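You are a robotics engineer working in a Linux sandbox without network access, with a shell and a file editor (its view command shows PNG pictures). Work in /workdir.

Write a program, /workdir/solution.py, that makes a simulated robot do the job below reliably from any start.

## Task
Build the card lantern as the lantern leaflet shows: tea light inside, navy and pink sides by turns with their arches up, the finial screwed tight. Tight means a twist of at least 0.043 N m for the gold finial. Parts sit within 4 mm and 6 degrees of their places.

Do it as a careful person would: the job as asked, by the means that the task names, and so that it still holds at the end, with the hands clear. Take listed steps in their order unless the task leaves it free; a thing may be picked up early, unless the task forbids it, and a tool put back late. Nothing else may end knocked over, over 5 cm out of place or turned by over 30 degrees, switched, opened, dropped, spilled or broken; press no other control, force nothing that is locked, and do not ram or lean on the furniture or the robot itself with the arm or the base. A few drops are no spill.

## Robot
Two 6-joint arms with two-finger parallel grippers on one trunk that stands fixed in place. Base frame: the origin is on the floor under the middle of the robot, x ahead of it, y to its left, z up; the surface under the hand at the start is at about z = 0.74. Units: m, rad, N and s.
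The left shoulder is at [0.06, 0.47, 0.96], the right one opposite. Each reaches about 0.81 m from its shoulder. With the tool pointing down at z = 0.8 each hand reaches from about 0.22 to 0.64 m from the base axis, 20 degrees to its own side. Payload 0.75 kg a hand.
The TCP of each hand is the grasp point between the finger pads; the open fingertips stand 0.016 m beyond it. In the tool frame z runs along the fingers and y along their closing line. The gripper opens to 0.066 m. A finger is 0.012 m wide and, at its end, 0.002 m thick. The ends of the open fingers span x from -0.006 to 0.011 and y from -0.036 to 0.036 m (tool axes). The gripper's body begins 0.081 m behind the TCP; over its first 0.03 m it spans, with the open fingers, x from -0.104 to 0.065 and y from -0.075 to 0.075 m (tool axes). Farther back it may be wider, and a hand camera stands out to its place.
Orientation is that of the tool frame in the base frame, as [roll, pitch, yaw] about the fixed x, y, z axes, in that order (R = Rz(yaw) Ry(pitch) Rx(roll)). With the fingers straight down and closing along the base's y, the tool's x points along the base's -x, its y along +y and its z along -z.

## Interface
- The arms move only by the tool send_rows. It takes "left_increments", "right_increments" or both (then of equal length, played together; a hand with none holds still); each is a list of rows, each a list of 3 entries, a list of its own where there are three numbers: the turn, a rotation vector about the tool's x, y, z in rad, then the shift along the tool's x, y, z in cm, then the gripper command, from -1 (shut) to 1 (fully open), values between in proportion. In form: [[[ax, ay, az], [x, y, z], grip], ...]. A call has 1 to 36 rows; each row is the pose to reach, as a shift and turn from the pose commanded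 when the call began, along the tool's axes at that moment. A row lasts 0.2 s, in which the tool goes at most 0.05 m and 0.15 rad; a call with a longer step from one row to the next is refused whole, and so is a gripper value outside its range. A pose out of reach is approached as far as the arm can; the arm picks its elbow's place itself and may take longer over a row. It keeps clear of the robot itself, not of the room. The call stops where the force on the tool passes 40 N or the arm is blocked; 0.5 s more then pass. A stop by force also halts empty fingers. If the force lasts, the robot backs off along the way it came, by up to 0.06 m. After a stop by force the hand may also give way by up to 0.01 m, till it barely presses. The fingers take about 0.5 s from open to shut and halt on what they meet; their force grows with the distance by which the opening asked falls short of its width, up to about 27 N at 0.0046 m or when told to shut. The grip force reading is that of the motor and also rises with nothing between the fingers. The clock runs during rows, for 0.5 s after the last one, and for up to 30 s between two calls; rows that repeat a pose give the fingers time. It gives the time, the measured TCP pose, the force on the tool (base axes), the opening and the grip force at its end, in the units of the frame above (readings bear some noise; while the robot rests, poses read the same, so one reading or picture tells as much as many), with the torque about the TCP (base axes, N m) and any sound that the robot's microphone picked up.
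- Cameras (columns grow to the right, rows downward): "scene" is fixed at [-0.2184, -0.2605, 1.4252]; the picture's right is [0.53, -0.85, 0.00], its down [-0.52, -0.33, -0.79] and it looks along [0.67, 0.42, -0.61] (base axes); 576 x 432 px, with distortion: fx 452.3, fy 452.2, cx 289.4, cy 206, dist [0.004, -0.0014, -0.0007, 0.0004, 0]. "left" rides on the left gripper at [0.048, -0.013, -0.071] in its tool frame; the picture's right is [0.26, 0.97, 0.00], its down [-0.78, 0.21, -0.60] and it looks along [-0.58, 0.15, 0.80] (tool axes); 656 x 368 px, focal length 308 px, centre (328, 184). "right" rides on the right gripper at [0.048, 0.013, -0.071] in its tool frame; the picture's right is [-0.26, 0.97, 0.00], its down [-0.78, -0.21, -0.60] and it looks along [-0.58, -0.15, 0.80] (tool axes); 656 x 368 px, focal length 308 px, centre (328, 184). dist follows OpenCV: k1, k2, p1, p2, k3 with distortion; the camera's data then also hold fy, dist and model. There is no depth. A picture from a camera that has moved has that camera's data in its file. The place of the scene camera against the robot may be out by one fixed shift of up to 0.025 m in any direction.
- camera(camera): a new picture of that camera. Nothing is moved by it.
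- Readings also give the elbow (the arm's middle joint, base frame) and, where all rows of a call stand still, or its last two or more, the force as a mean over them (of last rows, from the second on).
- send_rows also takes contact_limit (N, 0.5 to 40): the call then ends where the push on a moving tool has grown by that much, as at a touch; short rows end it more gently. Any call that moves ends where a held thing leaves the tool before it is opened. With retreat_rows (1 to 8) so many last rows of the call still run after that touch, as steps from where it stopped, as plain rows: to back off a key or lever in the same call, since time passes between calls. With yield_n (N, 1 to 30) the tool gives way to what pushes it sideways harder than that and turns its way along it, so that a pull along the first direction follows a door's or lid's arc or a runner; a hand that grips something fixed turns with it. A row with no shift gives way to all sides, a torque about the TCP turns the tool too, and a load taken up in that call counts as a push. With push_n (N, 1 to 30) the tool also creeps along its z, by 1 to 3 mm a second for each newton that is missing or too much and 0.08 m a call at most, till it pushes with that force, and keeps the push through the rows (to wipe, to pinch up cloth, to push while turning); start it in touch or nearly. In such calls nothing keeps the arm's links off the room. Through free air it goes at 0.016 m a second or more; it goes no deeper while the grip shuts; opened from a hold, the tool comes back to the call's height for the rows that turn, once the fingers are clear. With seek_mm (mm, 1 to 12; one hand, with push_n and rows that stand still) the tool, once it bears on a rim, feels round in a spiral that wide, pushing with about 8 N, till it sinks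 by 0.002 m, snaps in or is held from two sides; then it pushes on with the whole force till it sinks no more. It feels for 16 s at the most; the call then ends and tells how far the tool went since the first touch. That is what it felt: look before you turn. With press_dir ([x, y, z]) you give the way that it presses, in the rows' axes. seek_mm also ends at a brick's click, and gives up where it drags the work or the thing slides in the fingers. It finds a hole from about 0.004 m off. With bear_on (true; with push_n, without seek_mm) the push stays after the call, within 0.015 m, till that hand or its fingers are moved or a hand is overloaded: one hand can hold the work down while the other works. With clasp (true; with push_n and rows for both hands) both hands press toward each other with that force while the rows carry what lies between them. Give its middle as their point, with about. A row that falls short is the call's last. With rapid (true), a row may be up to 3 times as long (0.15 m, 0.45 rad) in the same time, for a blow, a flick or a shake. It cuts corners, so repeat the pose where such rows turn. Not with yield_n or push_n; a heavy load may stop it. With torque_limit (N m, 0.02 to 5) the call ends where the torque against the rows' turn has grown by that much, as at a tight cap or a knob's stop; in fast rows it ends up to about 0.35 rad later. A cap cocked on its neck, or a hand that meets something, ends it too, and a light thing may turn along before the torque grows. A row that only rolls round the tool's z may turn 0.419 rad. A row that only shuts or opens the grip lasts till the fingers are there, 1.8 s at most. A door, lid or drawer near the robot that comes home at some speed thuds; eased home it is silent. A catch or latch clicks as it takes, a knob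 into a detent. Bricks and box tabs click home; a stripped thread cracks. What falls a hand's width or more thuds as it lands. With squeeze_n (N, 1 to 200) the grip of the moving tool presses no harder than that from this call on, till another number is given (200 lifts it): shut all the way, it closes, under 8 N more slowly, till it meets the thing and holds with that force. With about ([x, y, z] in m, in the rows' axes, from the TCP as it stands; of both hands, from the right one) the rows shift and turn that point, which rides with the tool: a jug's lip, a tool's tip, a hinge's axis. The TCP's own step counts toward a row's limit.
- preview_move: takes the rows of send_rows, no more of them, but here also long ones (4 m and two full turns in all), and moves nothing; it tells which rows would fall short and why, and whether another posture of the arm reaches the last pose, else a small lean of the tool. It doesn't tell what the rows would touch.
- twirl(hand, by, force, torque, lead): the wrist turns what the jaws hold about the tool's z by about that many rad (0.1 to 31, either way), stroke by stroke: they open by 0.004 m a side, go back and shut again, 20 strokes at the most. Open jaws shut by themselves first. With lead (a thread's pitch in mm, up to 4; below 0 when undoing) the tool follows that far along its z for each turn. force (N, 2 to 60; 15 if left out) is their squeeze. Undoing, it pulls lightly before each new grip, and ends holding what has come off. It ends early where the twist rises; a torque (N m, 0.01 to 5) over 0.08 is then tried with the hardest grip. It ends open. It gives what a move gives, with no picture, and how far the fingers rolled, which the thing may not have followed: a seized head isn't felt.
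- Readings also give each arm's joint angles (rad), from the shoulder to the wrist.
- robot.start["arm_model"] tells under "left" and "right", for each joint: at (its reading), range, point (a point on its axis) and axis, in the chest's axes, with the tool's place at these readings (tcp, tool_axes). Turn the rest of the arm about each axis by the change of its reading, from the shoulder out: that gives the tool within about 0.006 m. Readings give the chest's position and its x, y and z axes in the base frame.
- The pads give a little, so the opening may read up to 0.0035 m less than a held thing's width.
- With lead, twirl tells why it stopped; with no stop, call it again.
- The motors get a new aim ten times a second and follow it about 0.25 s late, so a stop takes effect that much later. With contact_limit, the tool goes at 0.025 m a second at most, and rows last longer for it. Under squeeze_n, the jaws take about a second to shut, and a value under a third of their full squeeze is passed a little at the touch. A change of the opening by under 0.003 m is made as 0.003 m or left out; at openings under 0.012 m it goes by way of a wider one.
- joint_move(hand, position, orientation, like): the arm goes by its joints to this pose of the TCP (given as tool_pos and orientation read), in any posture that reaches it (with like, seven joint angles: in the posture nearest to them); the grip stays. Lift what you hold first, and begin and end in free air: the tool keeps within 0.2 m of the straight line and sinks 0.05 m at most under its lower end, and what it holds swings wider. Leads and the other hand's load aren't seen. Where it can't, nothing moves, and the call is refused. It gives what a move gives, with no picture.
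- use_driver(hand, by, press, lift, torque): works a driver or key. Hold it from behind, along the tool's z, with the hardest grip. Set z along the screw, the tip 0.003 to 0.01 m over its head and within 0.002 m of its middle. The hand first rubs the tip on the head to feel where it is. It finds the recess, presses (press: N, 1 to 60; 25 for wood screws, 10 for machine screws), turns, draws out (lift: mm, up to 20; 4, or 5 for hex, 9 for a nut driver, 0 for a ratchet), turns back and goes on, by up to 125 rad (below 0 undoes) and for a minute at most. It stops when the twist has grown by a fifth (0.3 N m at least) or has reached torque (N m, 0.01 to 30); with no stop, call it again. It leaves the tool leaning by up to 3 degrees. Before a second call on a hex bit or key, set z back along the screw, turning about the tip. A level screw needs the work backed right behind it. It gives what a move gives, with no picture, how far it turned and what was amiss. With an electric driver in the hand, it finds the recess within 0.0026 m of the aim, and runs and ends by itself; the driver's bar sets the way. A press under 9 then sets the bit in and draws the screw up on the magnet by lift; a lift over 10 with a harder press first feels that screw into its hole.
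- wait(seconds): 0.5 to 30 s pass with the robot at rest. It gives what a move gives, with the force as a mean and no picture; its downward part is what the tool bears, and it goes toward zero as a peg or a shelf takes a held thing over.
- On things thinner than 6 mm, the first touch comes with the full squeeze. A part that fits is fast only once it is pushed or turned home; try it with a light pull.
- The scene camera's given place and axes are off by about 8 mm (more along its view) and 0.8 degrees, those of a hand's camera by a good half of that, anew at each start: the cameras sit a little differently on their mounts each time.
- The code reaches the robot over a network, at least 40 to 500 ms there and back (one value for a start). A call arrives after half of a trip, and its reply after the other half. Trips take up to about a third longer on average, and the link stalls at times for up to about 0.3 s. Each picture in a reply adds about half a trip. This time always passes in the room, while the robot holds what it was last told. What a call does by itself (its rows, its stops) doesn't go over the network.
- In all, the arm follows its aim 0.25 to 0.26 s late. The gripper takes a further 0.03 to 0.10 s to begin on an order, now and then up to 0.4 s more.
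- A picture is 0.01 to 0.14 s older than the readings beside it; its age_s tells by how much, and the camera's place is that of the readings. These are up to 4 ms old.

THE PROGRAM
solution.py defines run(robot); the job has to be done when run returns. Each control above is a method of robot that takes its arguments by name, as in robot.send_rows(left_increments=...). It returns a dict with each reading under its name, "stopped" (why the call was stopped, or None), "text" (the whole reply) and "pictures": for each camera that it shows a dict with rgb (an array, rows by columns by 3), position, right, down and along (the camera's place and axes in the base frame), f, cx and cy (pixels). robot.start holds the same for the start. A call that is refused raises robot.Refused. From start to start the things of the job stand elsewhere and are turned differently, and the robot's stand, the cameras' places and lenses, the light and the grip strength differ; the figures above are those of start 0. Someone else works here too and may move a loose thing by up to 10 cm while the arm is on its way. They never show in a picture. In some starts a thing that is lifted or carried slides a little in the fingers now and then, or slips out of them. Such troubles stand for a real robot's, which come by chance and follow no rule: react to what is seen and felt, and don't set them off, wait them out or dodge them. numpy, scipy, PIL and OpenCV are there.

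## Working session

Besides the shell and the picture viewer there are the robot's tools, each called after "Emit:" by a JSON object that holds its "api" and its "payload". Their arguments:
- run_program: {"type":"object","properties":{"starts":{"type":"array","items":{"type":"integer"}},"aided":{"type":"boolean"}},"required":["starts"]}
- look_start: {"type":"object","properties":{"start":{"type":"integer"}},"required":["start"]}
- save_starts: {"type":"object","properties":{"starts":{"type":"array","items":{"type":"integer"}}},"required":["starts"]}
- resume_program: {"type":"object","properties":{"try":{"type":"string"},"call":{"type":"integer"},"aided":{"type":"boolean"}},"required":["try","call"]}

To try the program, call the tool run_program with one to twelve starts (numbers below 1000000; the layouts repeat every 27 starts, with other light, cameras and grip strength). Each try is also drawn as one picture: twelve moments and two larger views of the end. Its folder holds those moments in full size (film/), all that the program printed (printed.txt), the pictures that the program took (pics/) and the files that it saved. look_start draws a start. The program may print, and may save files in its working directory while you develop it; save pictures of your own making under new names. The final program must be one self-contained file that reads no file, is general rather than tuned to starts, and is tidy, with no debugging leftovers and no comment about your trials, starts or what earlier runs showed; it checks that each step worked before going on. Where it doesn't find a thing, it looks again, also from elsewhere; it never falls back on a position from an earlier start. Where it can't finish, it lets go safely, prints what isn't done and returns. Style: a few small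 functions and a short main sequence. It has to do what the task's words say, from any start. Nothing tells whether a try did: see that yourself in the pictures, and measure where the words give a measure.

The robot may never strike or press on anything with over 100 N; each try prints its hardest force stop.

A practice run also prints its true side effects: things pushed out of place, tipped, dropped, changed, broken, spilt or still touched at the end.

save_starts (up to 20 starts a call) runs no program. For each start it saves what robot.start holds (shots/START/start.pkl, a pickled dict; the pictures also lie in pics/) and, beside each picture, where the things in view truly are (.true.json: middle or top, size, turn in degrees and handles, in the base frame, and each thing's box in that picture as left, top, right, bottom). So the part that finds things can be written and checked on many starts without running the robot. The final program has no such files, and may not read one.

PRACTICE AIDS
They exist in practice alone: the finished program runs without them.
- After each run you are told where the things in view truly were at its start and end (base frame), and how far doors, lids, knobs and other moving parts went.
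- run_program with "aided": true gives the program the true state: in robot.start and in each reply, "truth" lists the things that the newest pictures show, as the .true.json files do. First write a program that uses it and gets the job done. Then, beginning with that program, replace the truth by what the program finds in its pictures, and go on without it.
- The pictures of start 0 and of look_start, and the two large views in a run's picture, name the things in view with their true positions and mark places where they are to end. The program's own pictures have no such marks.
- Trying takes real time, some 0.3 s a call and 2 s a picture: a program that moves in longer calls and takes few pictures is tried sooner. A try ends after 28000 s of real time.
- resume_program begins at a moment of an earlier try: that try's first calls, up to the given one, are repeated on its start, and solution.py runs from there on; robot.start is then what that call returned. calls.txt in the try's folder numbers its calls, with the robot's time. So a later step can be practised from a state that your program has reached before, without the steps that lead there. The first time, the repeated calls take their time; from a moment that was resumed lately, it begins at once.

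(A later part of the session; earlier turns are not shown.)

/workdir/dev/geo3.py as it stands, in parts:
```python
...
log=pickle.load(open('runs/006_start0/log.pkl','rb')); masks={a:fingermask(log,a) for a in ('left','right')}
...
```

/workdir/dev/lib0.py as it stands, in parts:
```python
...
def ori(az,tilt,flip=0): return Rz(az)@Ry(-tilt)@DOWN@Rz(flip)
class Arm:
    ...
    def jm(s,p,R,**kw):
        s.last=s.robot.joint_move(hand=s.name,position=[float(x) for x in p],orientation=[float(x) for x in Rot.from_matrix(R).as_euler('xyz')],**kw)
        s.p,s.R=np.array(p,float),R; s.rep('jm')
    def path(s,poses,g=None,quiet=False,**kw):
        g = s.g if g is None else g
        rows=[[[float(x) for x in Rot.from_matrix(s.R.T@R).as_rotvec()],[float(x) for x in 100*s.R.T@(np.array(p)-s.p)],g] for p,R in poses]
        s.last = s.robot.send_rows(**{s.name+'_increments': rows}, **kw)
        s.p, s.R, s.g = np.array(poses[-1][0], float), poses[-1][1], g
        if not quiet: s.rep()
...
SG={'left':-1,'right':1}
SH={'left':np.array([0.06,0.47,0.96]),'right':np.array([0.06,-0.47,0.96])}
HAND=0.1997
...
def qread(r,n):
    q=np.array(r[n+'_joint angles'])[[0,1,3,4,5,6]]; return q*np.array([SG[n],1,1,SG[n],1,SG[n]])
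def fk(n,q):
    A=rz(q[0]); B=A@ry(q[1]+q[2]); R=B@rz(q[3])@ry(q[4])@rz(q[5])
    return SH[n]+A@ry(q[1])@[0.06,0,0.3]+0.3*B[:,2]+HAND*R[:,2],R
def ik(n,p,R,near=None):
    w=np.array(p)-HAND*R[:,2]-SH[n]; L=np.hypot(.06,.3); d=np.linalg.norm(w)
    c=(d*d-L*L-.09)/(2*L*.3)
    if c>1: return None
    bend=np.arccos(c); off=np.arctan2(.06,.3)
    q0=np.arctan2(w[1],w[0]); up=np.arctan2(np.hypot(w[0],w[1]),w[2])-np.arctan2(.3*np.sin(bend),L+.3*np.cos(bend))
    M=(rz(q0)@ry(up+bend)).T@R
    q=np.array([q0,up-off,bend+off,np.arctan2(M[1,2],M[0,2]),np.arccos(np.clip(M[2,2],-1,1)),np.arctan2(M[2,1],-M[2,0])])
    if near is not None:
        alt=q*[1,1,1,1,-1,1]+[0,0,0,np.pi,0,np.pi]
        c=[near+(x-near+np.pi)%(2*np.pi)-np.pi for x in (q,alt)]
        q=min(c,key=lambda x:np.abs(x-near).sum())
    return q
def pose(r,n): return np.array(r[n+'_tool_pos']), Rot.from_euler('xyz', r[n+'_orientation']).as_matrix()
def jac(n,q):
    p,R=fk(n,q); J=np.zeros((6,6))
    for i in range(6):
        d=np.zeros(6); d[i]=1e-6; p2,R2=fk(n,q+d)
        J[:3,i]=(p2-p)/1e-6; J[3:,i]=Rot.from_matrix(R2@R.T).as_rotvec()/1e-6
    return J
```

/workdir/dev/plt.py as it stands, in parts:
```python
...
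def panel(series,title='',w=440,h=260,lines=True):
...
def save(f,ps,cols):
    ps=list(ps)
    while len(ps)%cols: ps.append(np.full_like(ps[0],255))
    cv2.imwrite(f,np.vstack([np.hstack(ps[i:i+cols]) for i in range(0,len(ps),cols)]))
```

View /workdir/start0/pics/000_scene.png

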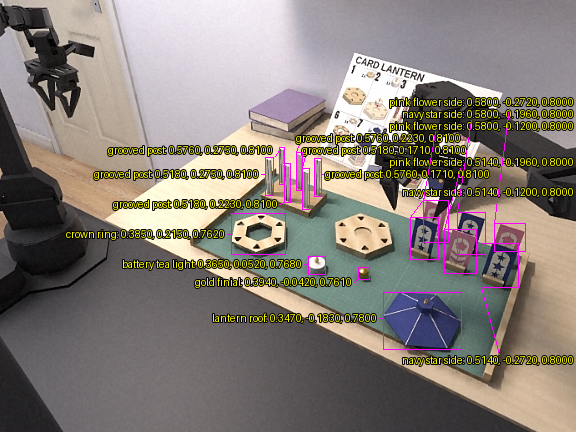

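```bash
cd /workdir; cat dev/geo.py; echo ------; cat dev/geo3.py; echo -----; cat dev/sheet.py dev/zoom.py; cat dev/plt.py; python -c "
import pickle
L=pickle.load(open('runs/006_start0/log.pkl','rb'))
for i,e in enumerate(L): print(i,e['arm'],e['tag'])
print(L[0]['read'].keys()); print(L[0]['pic'].keys()); print(L[0]['truth'][:3])
s=pickle.load(open('shots/0/start.pkl','rb')); print(s.keys()); print({k:v for k,v in s['pictures']['scene'].items() if k!='rgb'})
"
```

```text
import sys; sys.path.insert(0,'dev')
from v0 import *
import pickle
G=dict(pr=0.072,hr=0.052,ha=0.006,hb=0.009,rr=0.0195,ph=0.018,
 sx0=-0.003,sx1=0.093,sy0=0.143,sy1=0.283,sh=0.018,
 pa=0.0055,pb=0.0085,pl=0.121,px=0.0145,py=0.1615,pdx=0.058,pdy=0.052,
 cw=0.018,ct0=0.0015,ct1=0.009,chh=0.012,cx=0.013,cy=-0.13,cdx=0.066,
 ro=0.068,ri=0.036,rhr=0.052,rha=0.0065,rhb=0.0095,rz0=0.009,rz1=0.016,rx=-0.117,ry=0.205,
 bx0=-0.215,bx1=0.125,by=0.318,bh=0.012)
def model(G):
    g=type('g',(),G); s=Shape()
    s.loft([(ngon(g.pr,6,30),0),(ngon(g.pr,6,30),g.ph)],skip=(0,),tag=1)
    for k in range(6): s.rim(tri(g.ha,g.hb),g.ph,Z(30+60*k)@Z(0,(g.hr,0,0)),tag=2)
    s.rim(ngon(g.rr,32),g.ph,tag=3)
    r=rect(g.sx0,g.sx1,g.sy0,g.sy1); s.loft([(r,0),(r,g.sh)],skip=(0,),tag=4)
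    for i in range(2):
        for j in range(3):
            s.loft([(tri(g.pa,g.pb),g.sh),(tri(g.pa,g.pb),g.pl)],Z(180,(g.px+i*g.pdx,g.py+j*g.pdy,0)),skip=(0,),tag=5)
            r=rect(-g.ct1,-g.ct0,-g.cw,g.cw); s.loft([(r,0),(r,g.chh)],Z(0,(g.cx+i*g.cdx,g.cy-0.076*j,0)),skip=(0,),tag=6)
            r=rect(-.002,.001,-.023,.023); o=Shape().loft([(r,0),(r,.1)],Z(0,(g.cx+i*g.cdx,g.cy-0.076*j,0))); s.solids+=o.solids
    T=Z(0,(g.rx,g.ry,0))
    s.loft([(ngon(g.ro,6,30),g.rz0),(ngon(g.ro,6,30),g.rz1)],T,tag=7); s.rim(ngon(g.ri,6,30),g.rz1,T,tag=7)
    for k in range(6): s.rim(tri(g.rha,g.rhb),g.rz1,T@Z(30+60*k)@Z(0,(g.rhr,0,0)),tag=8)
    s.edge([g.bx1,-.3,0],[g.bx1,.3,0],[0,0,1],[0,0,1],0,9)
    s.edge([g.bx0,-.3,0],[g.bx0,.3,0],[0,0,1],[0,0,1],0,9)
    return s.done()
K=np.array([308,327.5,183.5])
def fingermask(log,arm):
    M=np.median([l['pic']['rgb'].max(2) for l in log if l['arm']==arm and l['tag']!='grip'],0)
    M=np.max([cv2.blur(l['pic']['rgb'].max(2),(3,3)) for l in log if l['arm']==arm and l['tag']!='grip'],0)
    return cv2.dilate((M<100).astype('uint8'),np.ones((9,9)))>0
def vis(s,Tco,mask):
    i,t,P,u,n=samples(s,Tco,K,(656,368))
    ok=~hidden(P,inv(Tco)[:3,3],s.solids)&~mask[u[:,1].astype(int),u[:,0].astype(int)]
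    return i[ok],t[ok],P[ok],u[ok],n[ok]
def draw(im,u,sc=2,col=(0,0,255)):
    o=cv2.resize(im[:,:,::-1],None,fx=sc,fy=sc,interpolation=cv2.INTER_CUBIC)
    for p in (u+0.5)*sc-0.5: cv2.circle(o,(int(round(p[0])),int(round(p[1]))),1,col,-1)
    return o
def coarse(img,u,n,r=50):
    gx=cv2.Sobel(cv2.GaussianBlur(img,(0,0),1.5),-1,1,0)/8; gy=cv2.Sobel(cv2.GaussianBlur(img,(0,0),1.5),-1,0,1)/8
    M=[np.pad(cv2.GaussianBlur(np.minimum(np.linalg.norm(gx*np.cos(a)+gy*np.sin(a),axis=2),15).astype('f'),(0,0),1.5),r+60) for a in np.arange(8)*np.pi/8]
    best=(0,)
    c=u.mean(0)
    for sc in (0.92,0.96,1,1.04,1.08):
      for a in (-4,-2,0,2,4):
        R=Z(a)[:2,:2]*sc; v=np.round((u-c)@R.T+c).astype(int)+60; b=np.round(np.arctan2(n[:,1],n[:,0])/(np.pi/8)).astype(int)%8
        S=sum(M[k][y:y+2*r+1,x:x+2*r+1] for (x,y),k in zip(v[::2],b[::2]))
        y,x=np.unravel_index(S.argmax(),S.shape)
        if S.max()>best[0]: best=(S.max(),v-60+[x-r,y-r])
    return best[1]
def jacc(Pc,n):
    x,y,z=Pc.T; g=K[0]*np.c_[n[:,0]/z,n[:,1]/z,-(n[:,0]*x+n[:,1]*y)/z**2]; return np.c_[g,np.cross(Pc,g)]
def step(Tco,P,m,n,w,c=1.0,it=4):
    for _ in range(it):
        Pc=ap(Tco,P); e=((m-proj(Pc,K))*n).sum(1); J=jacc(Pc,n); W=w/(1+(e/c)**2)
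        Tco=tw(np.linalg.solve(J.T@(J*W[:,None])+np.diag([1e5]*3+[3e3]*3),J.T@(W*e)))@Tco
    return Tco,e
if __name__=='__main__':
    log=pickle.load(open('runs/006_start0/log.pkl','rb')); B=Z(0,(0.502,0.01,0.75)); s=model(G)
    masks={a:fingermask(log,a) for a in ('left','right')}; ims=[]; poses={}
    for k in (0,2,16,21,24,25,27,29,37):
        l=log[k]; img=l['pic']['rgb'].astype('f'); Tco=inv(campose(l['pic']))@B
        i,t,P,u,n=vis(s,Tco,masks[l['arm']]); m=coarse(img,u,n).astype(float)
        Tco,e=step(Tco,np.r_[P,P],np.r_[m,m],np.r_[n,n[:,::-1]*[1,-1]],np.ones(2*len(P)),10)
        for r in (8,6,4,4):
            i,t,P,u,n=vis(s,Tco,masks[l['arm']]); o,g=match(img,u,n,r); Tco,e=step(Tco,P,u+o[:,None]*n,n,(g>0)*1.,r/3)
        d=untw(inv(campose(l['pic']))@B@inv(Tco)); print(k,np.round(d[:3]*1000,1),np.round(np.degrees(d[3:]),2),np.median(np.abs(e)))
        ims.append(draw(l['pic']['rgb'],u,1)[:,60:-60]); poses[k]=Tco
    cv2.imwrite('dev/a.png',np.vstack([np.hstack(ims[i:i+3]) for i in (0,3,6)]))
------
import sys; sys.path.insert(0,'dev')
from geo2 import *
G,poses,Kx=pickle.load(open('dev/geo.pkl','rb'))
log=pickle.load(open('runs/006_start0/log.pkl','rb')); masks={a:fingermask(log,a) for a in ('left','right')}
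gam=float(sys.argv[1]); free=int(sys.argv[2])
ks=[k for k in poses if k not in (12,13,14,15,16,17,18,11,10)]
names=['pr','hr','ha','hb','rr','ph','sx0','sx1','sy0','sy1','sh','pa','pb','pl','px','py','ri','rhr','rha','rhb','rz0','rz1','rx','ry','bx0','bx1','ro']
Kx={'left':np.zeros(5),'right':np.zeros(5)}
for it,r in enumerate((3,3,2.5,2,2,2)):
    s=model(G); D=[]
    for nme in names:
        G2=dict(G); G2[nme]+=1e-5; D.append((model(G2).E[:,:6]-s.E[:,:6])/1e-5)
    D=np.array(D); N=len(names); M=N+10+6*len(ks); H=np.zeros((M,M)); b=np.zeros(M); es={}; tags=[]
    for c,k in enumerate(ks):
        l=log[k]; Tco=poses[k]; img=(l['pic']['rgb'].astype('f')/200)**gam*200; kx=Kx[l['arm']]
        i,t,P,u,n=vis(s,Tco,masks[l['arm']]); w=(u-K[1:])/K[0]; r2=(w*w).sum(1)[:,None]
        u=u+kx[0]*w+kx[1:3]+kx[3]*w*r2
        e,g=match(img,u,n,r); Pc=ap(Tco,P); J6=jacc(Pc,n); J=np.zeros((len(P),M))
        _,pr=profile(img,u+np.clip(e,-5,5)[:,None]*n,n,2); I=pr.mean(2); con=(I[:,-1]-I[:,0])/(I[:,-1]+I[:,0])
        e=e-kx[4]*con
        dP=D[:,i,:3]*(1-t)[None,:,None]+D[:,i,3:]*t[None,:,None]
        J[:,:N]=np.einsum('kij,ij->ik',dP@Tco[:3,:3].T,J6[:,:3]); a=N+5*(l['arm']=='right')
        J[:,a:a+5]=np.c_[(w*n).sum(1),n,(w*r2*n).sum(1),con]
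        J[:,N+10+6*c:N+16+6*c]=J6; W=(g>0)*np.minimum(g/15,1)/(1+(e/(r/5))**2)*np.isin(s.E[i,13],(1,2,3,4,5,7,8,9))*np.where(s.E[i,13]==5,0.3,1)
        H+=J.T@(J*W[:,None]); b+=J.T@(W*e); es[k]=np.median(np.abs(e[W>0])); tags.append(np.c_[s.E[i,13],np.abs(e)][W>0])
    H+=np.diag([1e5]*N+([1e-2 if free else 1e6]*4+[1e-2])*2+([1e5]*3+[3e3]*3)*len(ks)); x=np.linalg.solve(H,b)
    for nme,d in zip(names,x): G[nme]+=d
    Kx['left']+=x[N:N+5]; Kx['right']+=x[N+5:N+10]
    for c,k in enumerate(ks): poses[k]=tw(x[N+10+6*c:N+16+6*c])@poses[k]
print({k:round(float(G[k])*1000,2) for k in names}); print(Kx); print(np.array(list(es.values())))
tags=np.vstack(tags); print({int(t):round(float(np.median(tags[tags[:,0]==t,1])),3) for t in np.unique(tags[:,0])})
pickle.dump((G,{k:poses[k] for k in ks},Kx),open('dev/geo3.pkl','wb'))
-----
import sys, pickle, cv2, numpy as np
log=pickle.load(open(sys.argv[1],'rb')); sc=float(sys.argv[2]); cols=int(sys.argv[3]); idx=[int(x) for x in sys.argv[4:]]
ims=[]
for i in idx:
    im=log[i]['pic']['rgb'][::-1,::-1,::-1].copy()
    im=cv2.resize(im,None,fx=sc,fy=sc,interpolation=cv2.INTER_CUBIC)
    cv2.putText(im,f"{i} {log[i]['arm']} {log[i]['tag']}",(5,20),0,0.6,(0,255,255),2); ims.append(im)
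while len(ims)%cols: ims.append(np.zeros_like(ims[0]))
cv2.imwrite('dev/a.png',np.vstack([np.hstack(ims[i:i+cols]) for i in range(0,len(ims),cols)]))
import sys, pickle, cv2, numpy as np
def crop(im,x0,y0,w,h,sc,gamma=1.0):
    M=np.array([[sc,0,(-x0+0.5)*sc-0.5],[0,sc,(-y0+0.5)*sc-0.5]],float)
    o=cv2.warpAffine(im,M,(int(w*sc),int(h*sc)),flags=cv2.INTER_CUBIC)
    o=(255*(o/255.)**gamma).astype(np.uint8)
    for x in range(x0,x0+w):
        if x%20==0: X=int((x-x0+0.5)*sc); cv2.line(o,(X,0),(X,8),(0,255,255)); cv2.putText(o,str(x),(X-12,20),0,0.4,(0,255,255))
    for y in range(y0,y0+h):
        if y%20==0: Y=int((y-y0+0.5)*sc); cv2.line(o,(0,Y),(8,Y),(0,255,255)); cv2.putText(o,str(y),(10,Y+4),0,0.4,(0,255,255))
    return o
if __name__=='__main__':
    log=pickle.load(open(sys.argv[1],'rb')); cols=int(sys.argv[2]); ims=[]
    for a in sys.argv[3:]:
        i,x0,y0,w,h=[int(v) for v in a.split(',')]
        ims.append(crop(log[i]['pic']['rgb'][:,:,::-1].copy(),x0,y0,w,h,560/w,0.8)[:420])
        ims[-1]=np.pad(ims[-1],((0,420-ims[-1].shape[0]),(0,560-ims[-1].shape[1]),(0,0)))
    while len(ims)%cols: ims.append(np.zeros_like(ims[0]))
    cv2.imwrite('dev/a.png',np.vstack([np.hstack(ims[i:i+cols]) for i in range(0,len(ims),cols)]))
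import numpy as np, cv2
COL=[(200,0,0),(0,0,220),(0,150,0),(0,140,220),(160,0,160),(120,120,0)]
def panel(series,title='',w=440,h=260,lines=True):
    im=np.full((h,w,3),255,np.uint8)
    X=np.concatenate([np.asarray(s[0],float) for s in series]); Y=np.concatenate([np.asarray(s[1],float) for s in series])
    x0,x1,y0,y1=np.nanmin(X),np.nanmax(X),np.nanmin(Y),np.nanmax(Y)
    if x1==x0:x1+=1
    if y1==y0:y1+=1
    f=lambda x,y:(int(45+(x-x0)/(x1-x0)*(w-55)),int(h-20-(y-y0)/(y1-y0)*(h-40)))
    for t in np.linspace(0,1,5):
        y=y0+t*(y1-y0); cv2.line(im,f(x0,y),f(x1,y),(225,225,225)); cv2.putText(im,'%.3g'%y,(0,f(x0,y)[1]+3),0,0.35,(0,0,0))
        x=x0+t*(x1-x0); cv2.putText(im,'%.3g'%x,(f(x,y0)[0]-15,h-4),0,0.35,(0,0,0))
    for k,s in enumerate(series):
        P=[f(x,y) for x,y in zip(*s[:2]) if np.isfinite(x+y)]
        for i,p in enumerate(P):
            cv2.circle(im,p,2,COL[k%6],-1)
            if i and lines: cv2.line(im,P[i-1],p,COL[k%6],1,cv2.LINE_AA)
    cv2.putText(im,title,(50,13),0,0.45,(0,0,0))
    return im
def save(f,ps,cols):
    ps=list(ps)
    while len(ps)%cols: ps.append(np.full_like(ps[0],255))
    cv2.imwrite(f,np.vstack([np.hstack(ps[i:i+cols]) for i in range(0,len(ps),cols)]))
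0 right base
1 right base
2 right base
3 right base
4 right base
5 right grip
6 right grip
7 right grip
8 right grip
9 right grip
10 right finial
11 right finial
12 right up
13 right roof
14 right roof
15 right roof
16 right cards
17 right cards
18 right cards
19 right up
20 left posts
21 left posts
22 left posts
23 left posts
24 left posts
25 left ring
26 left ring
27 left ring
28 left tea
29 left base
30 left base
31 left grip
32 left grip
33 left grip
34 left grip
35 left grip
36 left flip
37 left flip
dict_keys(['stopped', 'time', 'left_tool_pos', 'left_orientation', 'left_contact_force', 'left_moment', 'left_opening', 'left_grip_force', 'left_joint angles', 'left_elbow', 'right_tool_pos', 'right_orientation', 'right_contact_force', 'right_moment', 'right_opening', 'right_grip_force', 'right_joint angles', 'right_elbow', "right joints allow a turn about the tool's z of", 'chest position', 'chest axes', 'truth', 'pictures'])
dict_keys(['position', 'right', 'down', 'along', 'f', 'cx', 'cy', 'age_s', 'rgb'])
[{'name': 'grooved post', 'centre': [0.518, 0.171, 0.81], 'size': [0.014, 0.016, 0.121], 'yaw': -60.0, 'tilt': 0, 'foot_top_z': [0.75, 0.871]}, {'name': 'grooved post', 'centre': [0.518, 0.223, 0.81], 'size': [0.014, 0.016, 0.121], 'yaw': -60.0, 'tilt': 0, 'foot_top_z': [0.75, 0.871]}, {'name': 'grooved post', 'centre': [0.518, 0.275, 0.81], 'size': [0.014, 0.016, 0.121], 'yaw': -60.0, 'tilt': 0, 'foot_top_z': [0.75, 0.871]}]
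dict_keys(['stopped', 'text', 'time', 'left_tool_pos', 'left_orientation', 'left_contact_force', 'left_moment', 'left_opening', 'left_grip_force', 'left_joint angles', 'left_elbow', 'right_tool_pos', 'right_orientation', 'right_contact_force', 'right_moment', 'right_opening', 'right_grip_force', 'right_joint angles', 'right_elbow', 'chest position', 'chest axes', 'pictures', 'arm_model'])
{'position': array([-0.2184, -0.2605,  1.4252]), 'right': array([ 0.5336, -0.8458,  0.    ]), 'down': array([-0.5165, -0.3259, -0.7918]), 'along': array([ 0.6697,  0.4225, -0.6107]), 'f': 452.3, 'cx': 289.4, 'cy': 206.0, 'fy': 452.2, 'dist': array([ 0.004 , -0.0014, -0.0007,  0.0004,  0.    ]), 'model': 'radial', 'age_s': 0.111}
```

```bash
cd /workdir; cat shots/0/pics/*scene*.true.json | head -c 5000; ls shots/0 shots/0/pics; python dev/sheet.py runs/006_start0/log.pkl 0.75 3 0 1 2 10 11 12 13 14 15 16 17 18
```

```text
{"time_s": 0.0, "things": [{"name": "grooved post", "centre": [0.518, 0.171, 0.81], "size": [0.014, 0.016, 0.121], "yaw": -60.0, "tilt": 0, "foot_top_z": [0.75, 0.871], "box": [302, 168, 309, 209]}, {"name": "grooved post", "centre": [0.518, 0.223, 0.81], "size": [0.014, 0.016, 0.121], "yaw": -60.0, "tilt": 0, "foot_top_z": [0.75, 0.871], "box": [284, 163, 290, 202]}, {"name": "grooved post", "centre": [0.518, 0.275, 0.81], "size": [0.014, 0.016, 0.121], "yaw": -60.0, "tilt": 0, "foot_top_z": [0.75, 0.871], "box": [265, 157, 273, 195]}, {"name": "grooved post", "centre": [0.576, 0.171, 0.81], "size": [0.014, 0.016, 0.121], "yaw": -60.0, "tilt": 0, "foot_top_z": [0.75, 0.871], "box": [314, 158, 321, 196]}, {"name": "grooved post", "centre": [0.576, 0.223, 0.81], "size": [0.014, 0.016, 0.121], "yaw": -60.0, "tilt": 0, "foot_top_z": [0.75, 0.871], "box": [296, 152, 302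, 190]}, {"name": "grooved post", "centre": [0.576, 0.275, 0.81], "size": [0.014, 0.016, 0.121], "yaw": -60.0, "tilt": 0, "foot_top_z": [0.75, 0.871], "box": [279, 147, 284, 184]}, {"name": "navy star side", "centre": [0.514, -0.12, 0.8], "size": [0.046, 0.002, 0.1], "yaw": -90.0, "tilt": 1, "foot_top_z": [0.75, 0.85], "box": [410, 217, 438, 259]}, {"name": "pink flower side", "centre": [0.514, -0.196, 0.8], "size": [0.046, 0.002, 0.1], "yaw": -90.0, "tilt": 1, "foot_top_z": [0.75, 0.85], "box": [444, 229, 476, 273]}, {"name": "navy star side", "centre": [0.514, -0.272, 0.8], "size": [0.046, 0.002, 0.1], "yaw": -90.0, "tilt": 1, "foot_top_z": [0.75, 0.85], "box": [481, 243, 518, 287]}, {"name": "pink flower side", "centre": [0.58, -0.12, 0.8], "size": [0.046, 0.002, 0.1], "yaw": -90.0, "tilt": 1, "foot_top_z": [0.75, 0.85], "box": [423, 200, 448, 242]}, {"name": "navy star side", "centre": [0.58, -0.196, 0.8], "size": [0.046, 0.002, 0.1], "yaw": -90.0, "tilt": 1, "foot_top_z": [0.75, 0.85], "box": [457, 212, 485, 254]}, {"name": "pink flower side", "centre": [0.58, -0.272, 0.8], "size": [0.046, 0.002, 0.1], "yaw": -90.0, "tilt": 1, "foot_top_z": [0.75, 0.85], "box": [494, 223, 525, 251]}, {"name": "battery tea light", "centre": [0.365, 0.052, 0.768], "size": [0.037, 0.037, 0.036], "yaw": -90.0, "tilt": 0, "foot_top_z": [0.75, 0.786], "box": [308, 256, 325, 274]}, {"name": "crown ring", "centre": [0.385, 0.215, 0.762], "size": [0.136, 0.118, 0.007], "yaw": -90.0, "tilt": 0, "foot_top_z": [0.759, 0.766], "box": [231, 213, 285, 254]}, {"name": "lantern roof", "centre": [0.347, -0.183, 0.78], "size": [0.142, 0.123, 0.06], "yaw": 177.0, "tilt": 0, "foot_top_z": [0.75, 0.81], "handles": [[0.347, -0.183, 0.795]], "box": [383, 292, 461, 349]}, {"name": "gold finial", "centre": [0.394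, -0.042, 0.761], "size": [0.022, 0.022, 0.022], "yaw": 132.0, "tilt": 0, "foot_top_z": [0.75, 0.772], "box": [358, 267, 369, 279]}]}shots/0:
pics
start.pkl

shots/0/pics:
000_left.json
000_left.png
000_left.true.json
000_right.json
000_right.png
000_right.true.json
000_scene.json
000_scene.png
000_scene.true.json
```

View /workdir/dev/a.png

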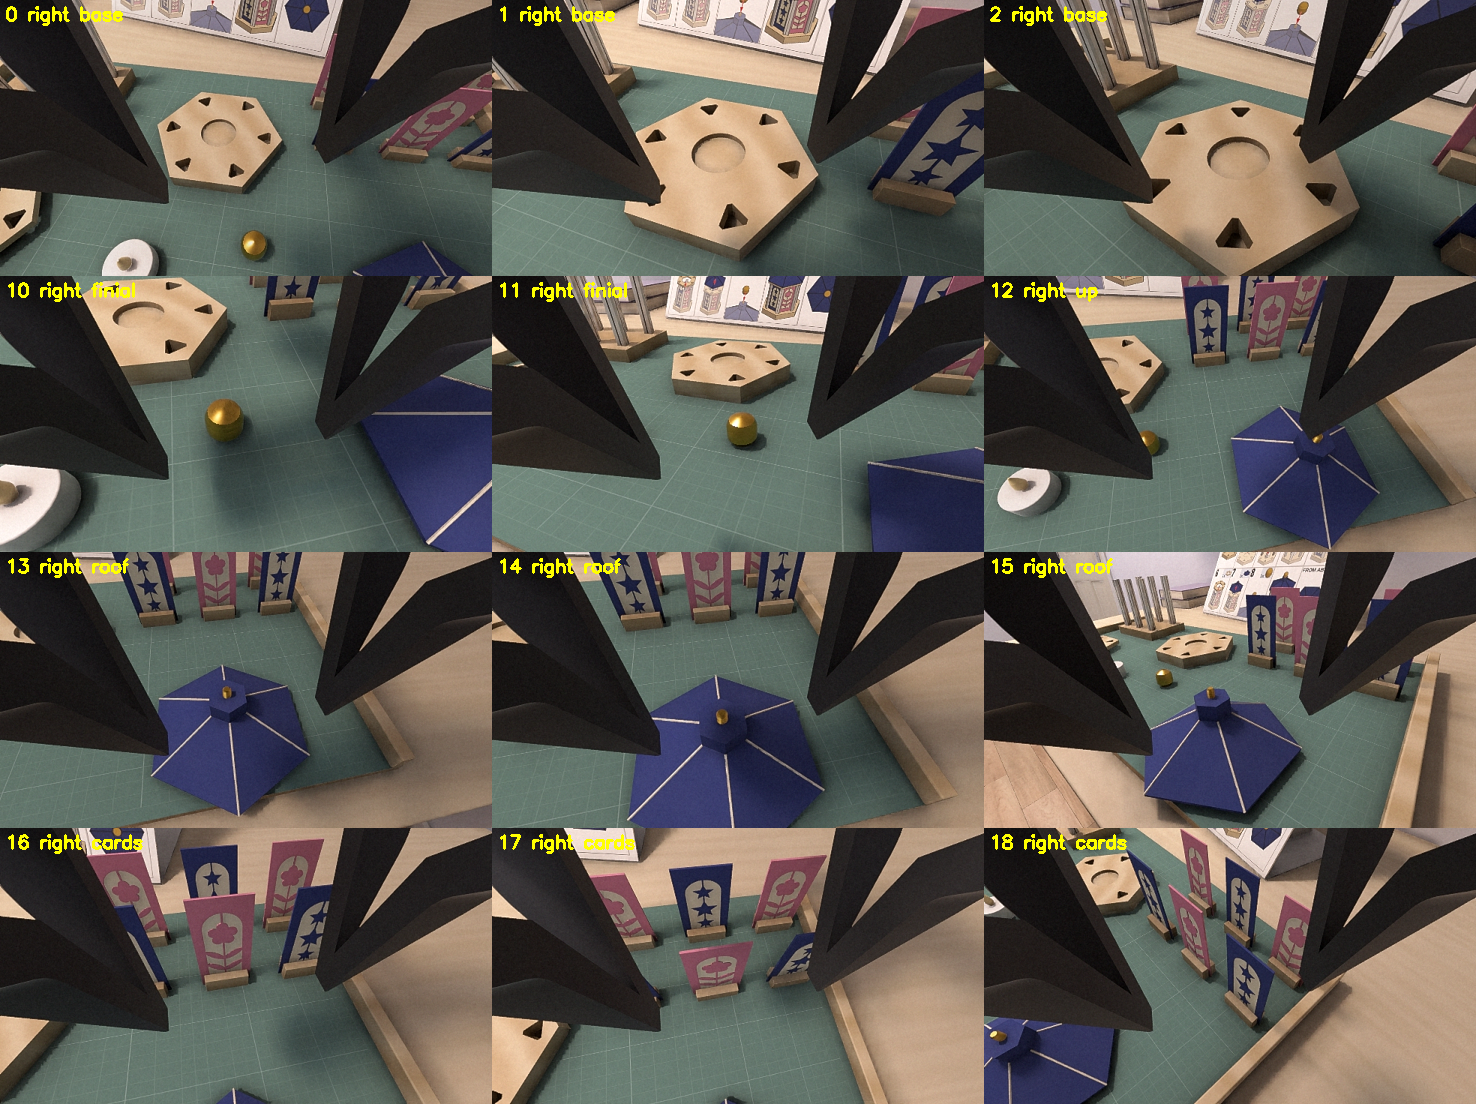

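```bash
cd /workdir; cat dev/a3.py | head -60; python -c "
import pickle
L=pickle.load(open('runs/005_start0/log.pkl','rb'))
print(len(L), type(L[0]), L[0].keys() if isinstance(L[0],dict) else [type(x) for x in L[0]])
"; head -c 1500 runs/005_start0/calls.txt; ls runs/005_start0
```

```text
import sys; sys.path.insert(0,'dev')
from lib0 import *; import plt
np.set_printoptions(precision=2,suppress=True,linewidth=150)
ps={}
for col,(st,b) in enumerate(((0,0),(0,1),(1,2))):
    log=pickle.load(open(f'runs/005_start{st}/log.pkl','rb'))
    B=log[70*b:70*b+70]; n=B[0][0]
    C=np.array([x[2] for x in B]); Q=np.array([qread(x[3],n) for x in B])
    T=np.array([jac(n,q).T@np.r_[x[3][n+'_contact_force'],x[3][n+'_moment']] for x,q in zip(B,Q)])
    for j in range(6):
        e=(Q-C)[:,j]; k=np.polyfit(e,T[:,j],1); print(st,b,j,k,np.std(T[:,j]-np.polyval(k,e)),np.corrcoef(e,T[:,j])[0,1])
        ps[j,col]=plt.panel([(np.arange(70),(e-e.mean())*1000),(np.arange(70),(T[:,j]-T[:,j].mean())/T[:,j].std()*e.std()*1000)],f'j{j} blue q-c, red torque (std {T[:,j].std():.2f})',w=560,h=200)
plt.save('dev/a.png',[ps[j,c] for j in range(5) for c in range(3)],3)
log=pickle.load(open(f'runs/006_start0/log.pkl','rb'))
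seen={}
for l in log:
    for t in l['truth'] or []: seen[t['name']]=t
for t in seen.values(): print(t)
280 <class 'tuple'> [<class 'str'>, <class 'str'>, <class 'numpy.ndarray'>, <class 'dict'>]
1 1.7 s joint_move
2 3.9 s joint_move
3 6.5 s send_rows
4 7.2 s send_rows
5 8.0 s send_rows
6 8.8 s send_rows
7 9.5 s send_rows
8 10.3 s send_rows
9 11.1 s send_rows
10 11.8 s send_rows
11 12.6 s send_rows
12 13.4 s send_rows
13 14.1 s send_rows
14 14.9 s send_rows
15 15.7 s send_rows
16 16.5 s send_rows
17 17.3 s send_rows
18 18.1 s send_rows
19 18.9 s send_rows
20 19.6 s send_rows
21 20.4 s send_rows
22 21.1 s send_rows
23 21.9 s send_rows
24 22.7 s send_rows
25 23.5 s send_rows
26 24.2 s send_rows
27 25.0 s send_rows
28 25.8 s send_rows
29 26.5 s send_rows
30 27.3 s send_rows
31 28.1 s send_rows
32 28.8 s send_rows
33 29.6 s send_rows
34 30.6 s send_rows
35 31.5 s send_rows
36 32.3 s send_rows
37 33.1 s send_rows
38 33.8 s send_rows
39 34.6 s send_rows
40 35.4 s send_rows
41 36.1 s send_rows
42 37.1 s send_rows
43 37.9 s send_rows
44 38.6 s send_rows
45 39.5 s send_rows
46 40.3 s send_rows
47 41.0 s send_rows
48 41.8 s send_rows
49 42.6 s send_rows
50 43.4 s send_rows
51 44.1 s send_rows
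52 44.9 s send_rows
53 45.7 s send_rows
54 46.5 s send_rows
55 47.2 s send_rows
56 48.0 s send_rows
57 50.6 s wait
58 53.1 s wait
59 55.7 s wait
60 56.5 s send_rows
61 57.2 s send_rows
62 58.0 s send_rows
63 58.8 s send_rows
64 59.7 s send_rows
65 60.4 s send_rows
66 61.2 s send_rows
67 62.2 s send_rows
68 63.0 s send_rows
69 63.7 s send_rows
70 64.5 s send_rows
71 65.3 s send_rows
72 66.0 s send_rows
73 66.8 s send_rows
74 69.0 s send_rows
75 69.8 s send_rows
76 70.5 s send_rows
77 71.3 scalls.txt
film
film.png
log.pkl
pics
printed.txt
solution.py
```

```bash
cd /workdir; sed -i 's/A@ry(q\[1\])@\[0.06,0,0.3\]/A@ry(q[1])@[0.05955,0,0.3]/; s/L=np.hypot(.06,.3)/L=np.hypot(.05955,.3)/; s/off=np.arctan2(.06,.3)/off=np.arctan2(.05955,.3)/; s/0.47,0.96\]/0.47,0.9599]/g' dev/lib0.py
cat > solution.py <<'E'
import sys; sys.path.insert(0,'/workdir/dev')
from lib0 import *
def run(robot):
    log=[]
    a=Arm(robot,'right'); n='right'
    def go(qs,tag):
        a.path([fk(n,q) for q in qs],quiet=True); log.append((tag,qs[-1].copy(),{k:v for k,v in a.last.items() if k not in('pictures','text')}))
    a.jm([0.42,-0.15,0.95],ori(20,30)); a.jm([0.45,-0.10,0.93],ori(70,45))
    q0=ik(n,a.p,a.R,qread(a.last,n)); band=np.array([2.5,13,9,5,5,3])*1e-3
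    go([q0+band*k for k in (-2,-2,-1,0,0,0)],'pre')
    for k in range(1,41): go([q0+0.0004*k],'ramp')
    q1=q0+0.016
    for k in range(1,4):
        a.last=robot.wait(seconds=3); log.append(('wait',q1.copy(),{k:v for k,v in a.last.items() if k not in('pictures','text')}))
    rng=np.random.default_rng(0)
    for k in range(24):
        q=q0+rng.uniform(-1,1,6)*0.006
        amps=[np.linspace(1.6,0.3,14),np.linspace(2.5,0.4,14),np.repeat(np.linspace(1.6,0.4,8),2)][k%3]
        sg=[(-1)**i for i in range(14)] if k%3<2 else [(-1)**(i//2) for i in range(16)]
        go([q+band*s*m for s,m in zip(sg,amps)]+[q],'dith%d'%(k%3))
    for k in range(4):
        go([q],'still')
    for g in (0,-0.5,0.5,1):
        a.g=g; go([q,q,q],'grip')
    for k in range(24):
        q=q0+rng.uniform(-1,1,6)*0.006; s=1 if k%2 else -1
        go([q-s*band*2,q-s*band*2,q,q+s*band*0.6,q+s*band,q+s*band,q+s*band,q],'side%d'%s)
    pickle.dump(log,open('log.pkl','wb'))
E
```

```text
(no output)
```

Emit:
{"api": "run_program", "payload": {"starts": [0]}}

```text
start 0: the program crashed; ended at 51 s after 48 calls; force stops 0; side effects: none; picture: runs/008_start0/film.png
truly, at the start (base frame, m): grooved post middle [0.518, 0.171, 0.81], turned -60.0 degrees; grooved post middle [0.518, 0.223, 0.81], turned -60.0 degrees; grooved post middle [0.518, 0.275, 0.81], turned -60.0 degrees; grooved post middle [0.576, 0.171, 0.81], turned -60.0 degrees; grooved post middle [0.576, 0.223, 0.81], turned -60.0 degrees; grooved post middle [0.576, 0.275, 0.81], turned -60.0 degrees; navy star side middle [0.514, -0.12, 0.8], turned -90.0 degrees; pink flower side middle [0.514, -0.196, 0.8], turned -90.0 degrees; navy star side middle [0.514, -0.272, 0.8], turned -90.0 degrees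; pink flower side middle [0.58, -0.12, 0.8], turned -90.0 degrees; navy star side middle [0.58, -0.196, 0.8], turned -90.0 degrees; pink flower side middle [0.58, -0.272, 0.8], turned -90.0 degrees; battery tea light middle [0.365, 0.052, 0.768], turned -90.0 degrees; crown ring middle [0.385, 0.215, 0.762], turned -90.0 degrees; lantern roof middle [0.347, -0.183, 0.78], turned 177.0 degrees; gold finial middle [0.394, -0.042, 0.761], turned 132.0 degrees
truly, at the end (base frame, m): grooved post middle [0.518, 0.171, 0.81], turned -60.0 degrees; grooved post middle [0.518, 0.223, 0.81], turned -60.0 degrees; grooved post middle [0.518, 0.275, 0.81], turned -60.0 degrees; grooved post middle [0.576, 0.171, 0.81], turned -60.0 degrees; grooved post middle [0.576, 0.223, 0.81], turned -60.0 degrees; grooved post middle [0.576, 0.275, 0.81], turned -60.0 degrees; navy star side middle [0.514, -0.12, 0.8], turned -90.0 degrees; pink flower side middle [0.514, -0.196, 0.8], turned -90.0 degrees; navy star side middle [0.514, -0.272, 0.8], turned -90.0 degrees; pink flower side middle [0.58, -0.12, 0.8], turned -90.0 degrees; navy star side middle [0.58, -0.196, 0.8], turned -90.0 degrees; pink flower side middle [0.58, -0.272, 0.8], turned -90.0 degrees; battery tea light middle [0.365, 0.052, 0.768], turned -90.0 degrees; crown ring middle [0.385, 0.215, 0.762], turned -90.0 degrees; lantern roof middle [0.347, -0.183, 0.78], turned 177.0 degrees; gold finial middle [0.394, -0.042, 0.761], turned 132.0 degrees
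jm right t 1.6 cmd [ 0.42 -0.15  0.95] err mm [ -1.3  -1.5 -14.5] deg [-1.22  1.67 -0.52] F [8.0, 8.3, -1.5] 
jm right t 3.9 cmd [ 0.45 -0.1   0.93] err mm [-4.6 -2.8 -8.8] deg [-0.87  1.18  0.38] F [-6.4, -5.3, 2.1] 
Traceback (most recent call last):
  File "solution.py", line 20, in run
    go([q+band*s*m for s,m in zip(sg,amps)]+[q],'dith%d'%(k%3))
    ~~^^^^^^^^^^^^^^^^^^^^^^^^^^^^^^^^^^^^^^^^^^^^^^^^^^^^^^^^^
  File "solution.py", line 7, in go
    a.path([fk(n,q) for q in qs],quiet=True); log.append((tag,qs[-1].copy(),{k:v for k,v in a.last.items() if k not in('pictures','text')}))
    ~~~~~~^^^^^^^^^^^^^^^^^^^^^^^^^^^^^^^^^^
  File "/workdir/dev/lib0.py", line 25, in path
    s.last = s.robot.send_rows(**{s.name+'_increments': rows}, **kw)
             ~~~~~~~~~~~~~~~~~^^^^^^^^^^^^^^^^^^^^^^^^^^^^^^^^^^^^^^
Refused: row 2 steps farther than a row can; nothing moved
```

```bash
cd /workdir; sed -i 's/np.linspace(2.5,0.4,14)/np.linspace(2.0,0.4,14)/' solution.py
```

```text
(no output)
```

Emit:
{"api": "run_program", "payload": {"starts": [0]}}

```text
start 0: the program ran to its end; ended at 198 s after 102 calls; force stops 0; side effects: none; picture: runs/009_start0/film.png
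truly, at the start (base frame, m): grooved post middle [0.518, 0.171, 0.81], turned -60.0 degrees; grooved post middle [0.518, 0.223, 0.81], turned -60.0 degrees; grooved post middle [0.518, 0.275, 0.81], turned -60.0 degrees; grooved post middle [0.576, 0.171, 0.81], turned -60.0 degrees; grooved post middle [0.576, 0.223, 0.81], turned -60.0 degrees; grooved post middle [0.576, 0.275, 0.81], turned -60.0 degrees; navy star side middle [0.514, -0.12, 0.8], turned -90.0 degrees; pink flower side middle [0.514, -0.196, 0.8], turned -90.0 degrees; navy star side middle [0.514, -0.272, 0.8], turned -90.0 degrees; pink flower side middle [0.58, -0.12, 0.8], turned -90.0 degrees; navy star side middle [0.58, -0.196, 0.8], turned -90.0 degrees; pink flower side middle [0.58, -0.272, 0.8], turned -90.0 degrees; battery tea light middle [0.365, 0.052, 0.768], turned -90.0 degrees; crown ring middle [0.385, 0.215, 0.762], turned -90.0 degrees; lantern roof middle [0.347, -0.183, 0.78], turned 177.0 degrees; gold finial middle [0.394, -0.042, 0.761], turned 132.0 degrees
truly, at the end (base frame, m): grooved post middle [0.518, 0.171, 0.81], turned -60.0 degrees; grooved post middle [0.518, 0.223, 0.81], turned -60.0 degrees; grooved post middle [0.518, 0.275, 0.81], turned -60.0 degrees; grooved post middle [0.576, 0.171, 0.81], turned -60.0 degrees; grooved post middle [0.576, 0.223, 0.81], turned -60.0 degrees; grooved post middle [0.576, 0.275, 0.81], turned -60.0 degrees; navy star side middle [0.514, -0.12, 0.8], turned -90.0 degrees; pink flower side middle [0.514, -0.196, 0.8], turned -90.0 degrees; navy star side middle [0.514, -0.272, 0.8], turned -90.0 degrees; pink flower side middle [0.58, -0.12, 0.8], turned -90.0 degrees; navy star side middle [0.58, -0.196,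 0.8], turned -90.0 degrees; pink flower side middle [0.58, -0.272, 0.8], turned -90.0 degrees; battery tea light middle [0.365, 0.052, 0.768], turned -90.0 degrees; crown ring middle [0.385, 0.215, 0.762], turned -90.0 degrees; lantern roof middle [0.347, -0.183, 0.78], turned 177.0 degrees; gold finial middle [0.394, -0.042, 0.761], turned 132.0 degrees
jm right t 1.6 cmd [ 0.42 -0.15  0.95] err mm [ -1.2  -1.1 -14.5] deg [-1.26  1.47 -0.35] F [8.0, 8.4, -1.5] 
jm right t 3.8 cmd [ 0.45 -0.1   0.93] err mm [-5.  -2.7 -9.2] deg [-1.01  1.14  0.07] F [-6.4, -5.3, 2.1]
```

```bash
cd /workdir; cat > dev/a9.py <<'E'
import sys; sys.path.insert(0,'dev')
from lib0 import *; import plt
np.set_printoptions(precision=2,suppress=True,linewidth=150)
log=pickle.load(open(sys.argv[1],'rb')); n='right'
C=np.array([l[1] for l in log]); Q=np.array([ik(n,*pose(l[2],n),l[1]) for l in log]); Qr=np.array([qread(l[2],n) for l in log]); tags=np.array([l[0] for l in log])
ps=[]
for j in range(6):
    m=np.isin(tags,['pre','ramp','wait']); x=np.arange(m.sum())
    ps.append(plt.panel([(x,(Q-C[0])[m,j]*1e3),(x,(Qr-C[0])[m,j]*1e3)],f'j{j} ramp',w=500,h=220))
for j in range(6):
    m=~np.isin(tags,['pre','ramp','wait']); x=np.arange(m.sum())
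    ps.append(plt.panel([(x,(Q-C)[m,j]*1e3)],f'j{j} q-c',w=500,h=220))
plt.save('dev/a.png',ps,3)
P=np.array([pose(l[2],n)[0]-fk(n,l[1])[0] for l in log])*1e3
for t in ('dith0','dith1','dith2','side1','side-1','still','grip'):
    m=tags==t; print(t,(Q-C)[m].mean(0)*1e3,(Q-C)[m].std(0)*1e3,P[m].mean(0),P[m].std(0))
E
python dev/a9.py runs/009_start0/log.pkl
```

```text
dith0 [-1.52 19.4   7.31  1.01  0.44 -2.05] [1.4  3.04 2.93 7.12 4.68 7.71] [ -1.88  -2.15 -12.94] [0.83 0.67 1.7 ]
dith1 [-2.16 19.14  7.84  1.85  0.73 -2.23] [0.83 1.57 3.86 4.56 3.47 4.01] [ -1.84  -2.41 -12.93] [0.89 0.95 1.76]
dith2 [-2.34 18.14  7.87  1.87  1.27 -3.26] [1.42 2.77 3.18 5.42 1.51 6.25] [ -1.87  -2.45 -12.43] [0.78 0.64 1.81]
side1 [ 0.41 18.59  8.82  2.56  2.78 -1.08] [1.38 1.86 2.72 3.91 2.7  4.94] [ -3.42  -1.46 -13.03] [0.68 0.66 0.64]
side-1 [-1.51 19.61  4.02 -0.2   0.06 -1.66] [1.72 2.39 1.95 4.63 2.93 5.99] [ -1.02  -1.69 -11.9 ] [0.54 0.75 0.93]
still [-3.31 16.02  4.27 -0.98  2.04 -2.  ] [0.06 0.16 0.48 0.43 0.24 0.49] [ -0.65  -2.34 -10.21] [0.08 0.04 0.07]
grip [-1.36 16.22  5.16  0.19  3.6  -0.96] [0.88 0.72 1.19 5.9  1.91 5.33] [ -1.9   -1.62 -10.61] [0.28 0.4  0.39]
```

View /workdir/dev/a.png

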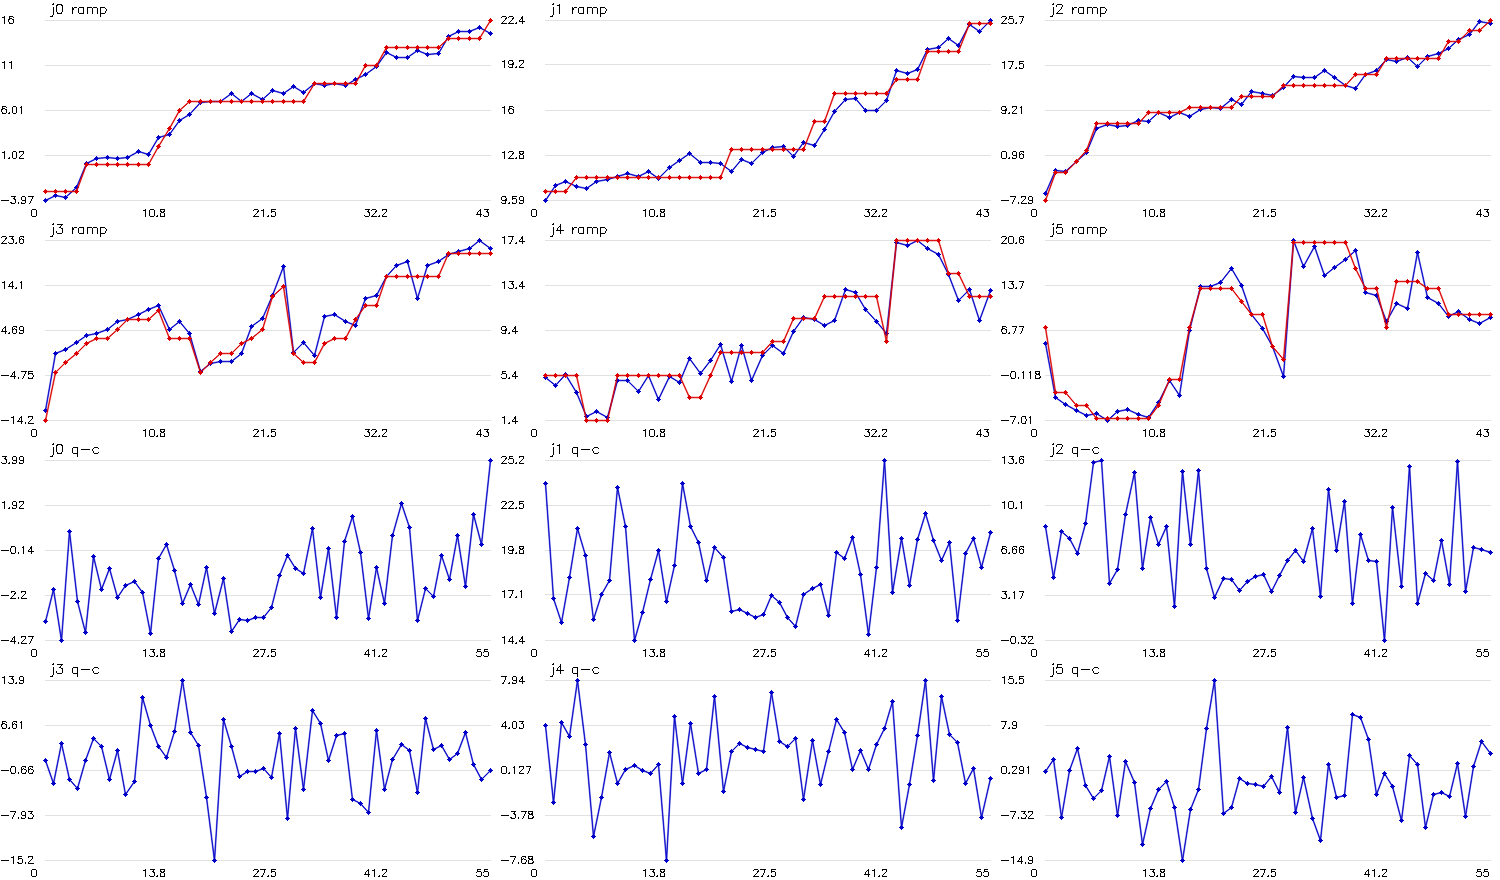

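```bash
cd /workdir; cat > dev/a10.py <<'E'
import sys; sys.path.insert(0,'dev')
from lib0 import *; import plt
np.set_printoptions(precision=2,suppress=True,linewidth=150)
log=pickle.load(open(sys.argv[1],'rb')); n='right'
print(log[0][1])
tags=np.array([l[0] for l in log])
P=np.array([pose(l[2],n)[0]-fk(n,l[1])[0] for l in log])*1e3
W=np.array([Rot.from_matrix(pose(l[2],n)[1]@fk(n,l[1])[1].T).as_rotvec() for l in log])*1e3
F=np.array([np.r_[l[2][n+'_contact_force'],l[2][n+'_moment']] for l in log])
T=np.array([jac(n,l[1]).T@f for l,f in zip(log,F)])
x=np.arange(len(log)); ps=[]
for j in range(3): ps.append(plt.panel([(x,P[:,j])],'pos %d'%j,w=500,h=220))
for j in range(3): ps.append(plt.panel([(x,W[:,j])],'rot %d'%j,w=500,h=220))
for j in range(6): ps.append(plt.panel([(x,T[:,j])],'tau %d'%j,w=500,h=220))
plt.save('dev/a.png',ps,3)
print([round(l[2]['time'],1) for l in log[:12]])
E
python dev/a10.py runs/009_start0/log.pkl
```

```text
[ 0.61  0.34  1.76  0.91  0.54 -1.29]
[5.6, 6.4, 7.1, 8.0, 8.8, 9.5, 10.4, 11.2, 12.0, 12.7, 13.5, 14.3]
```

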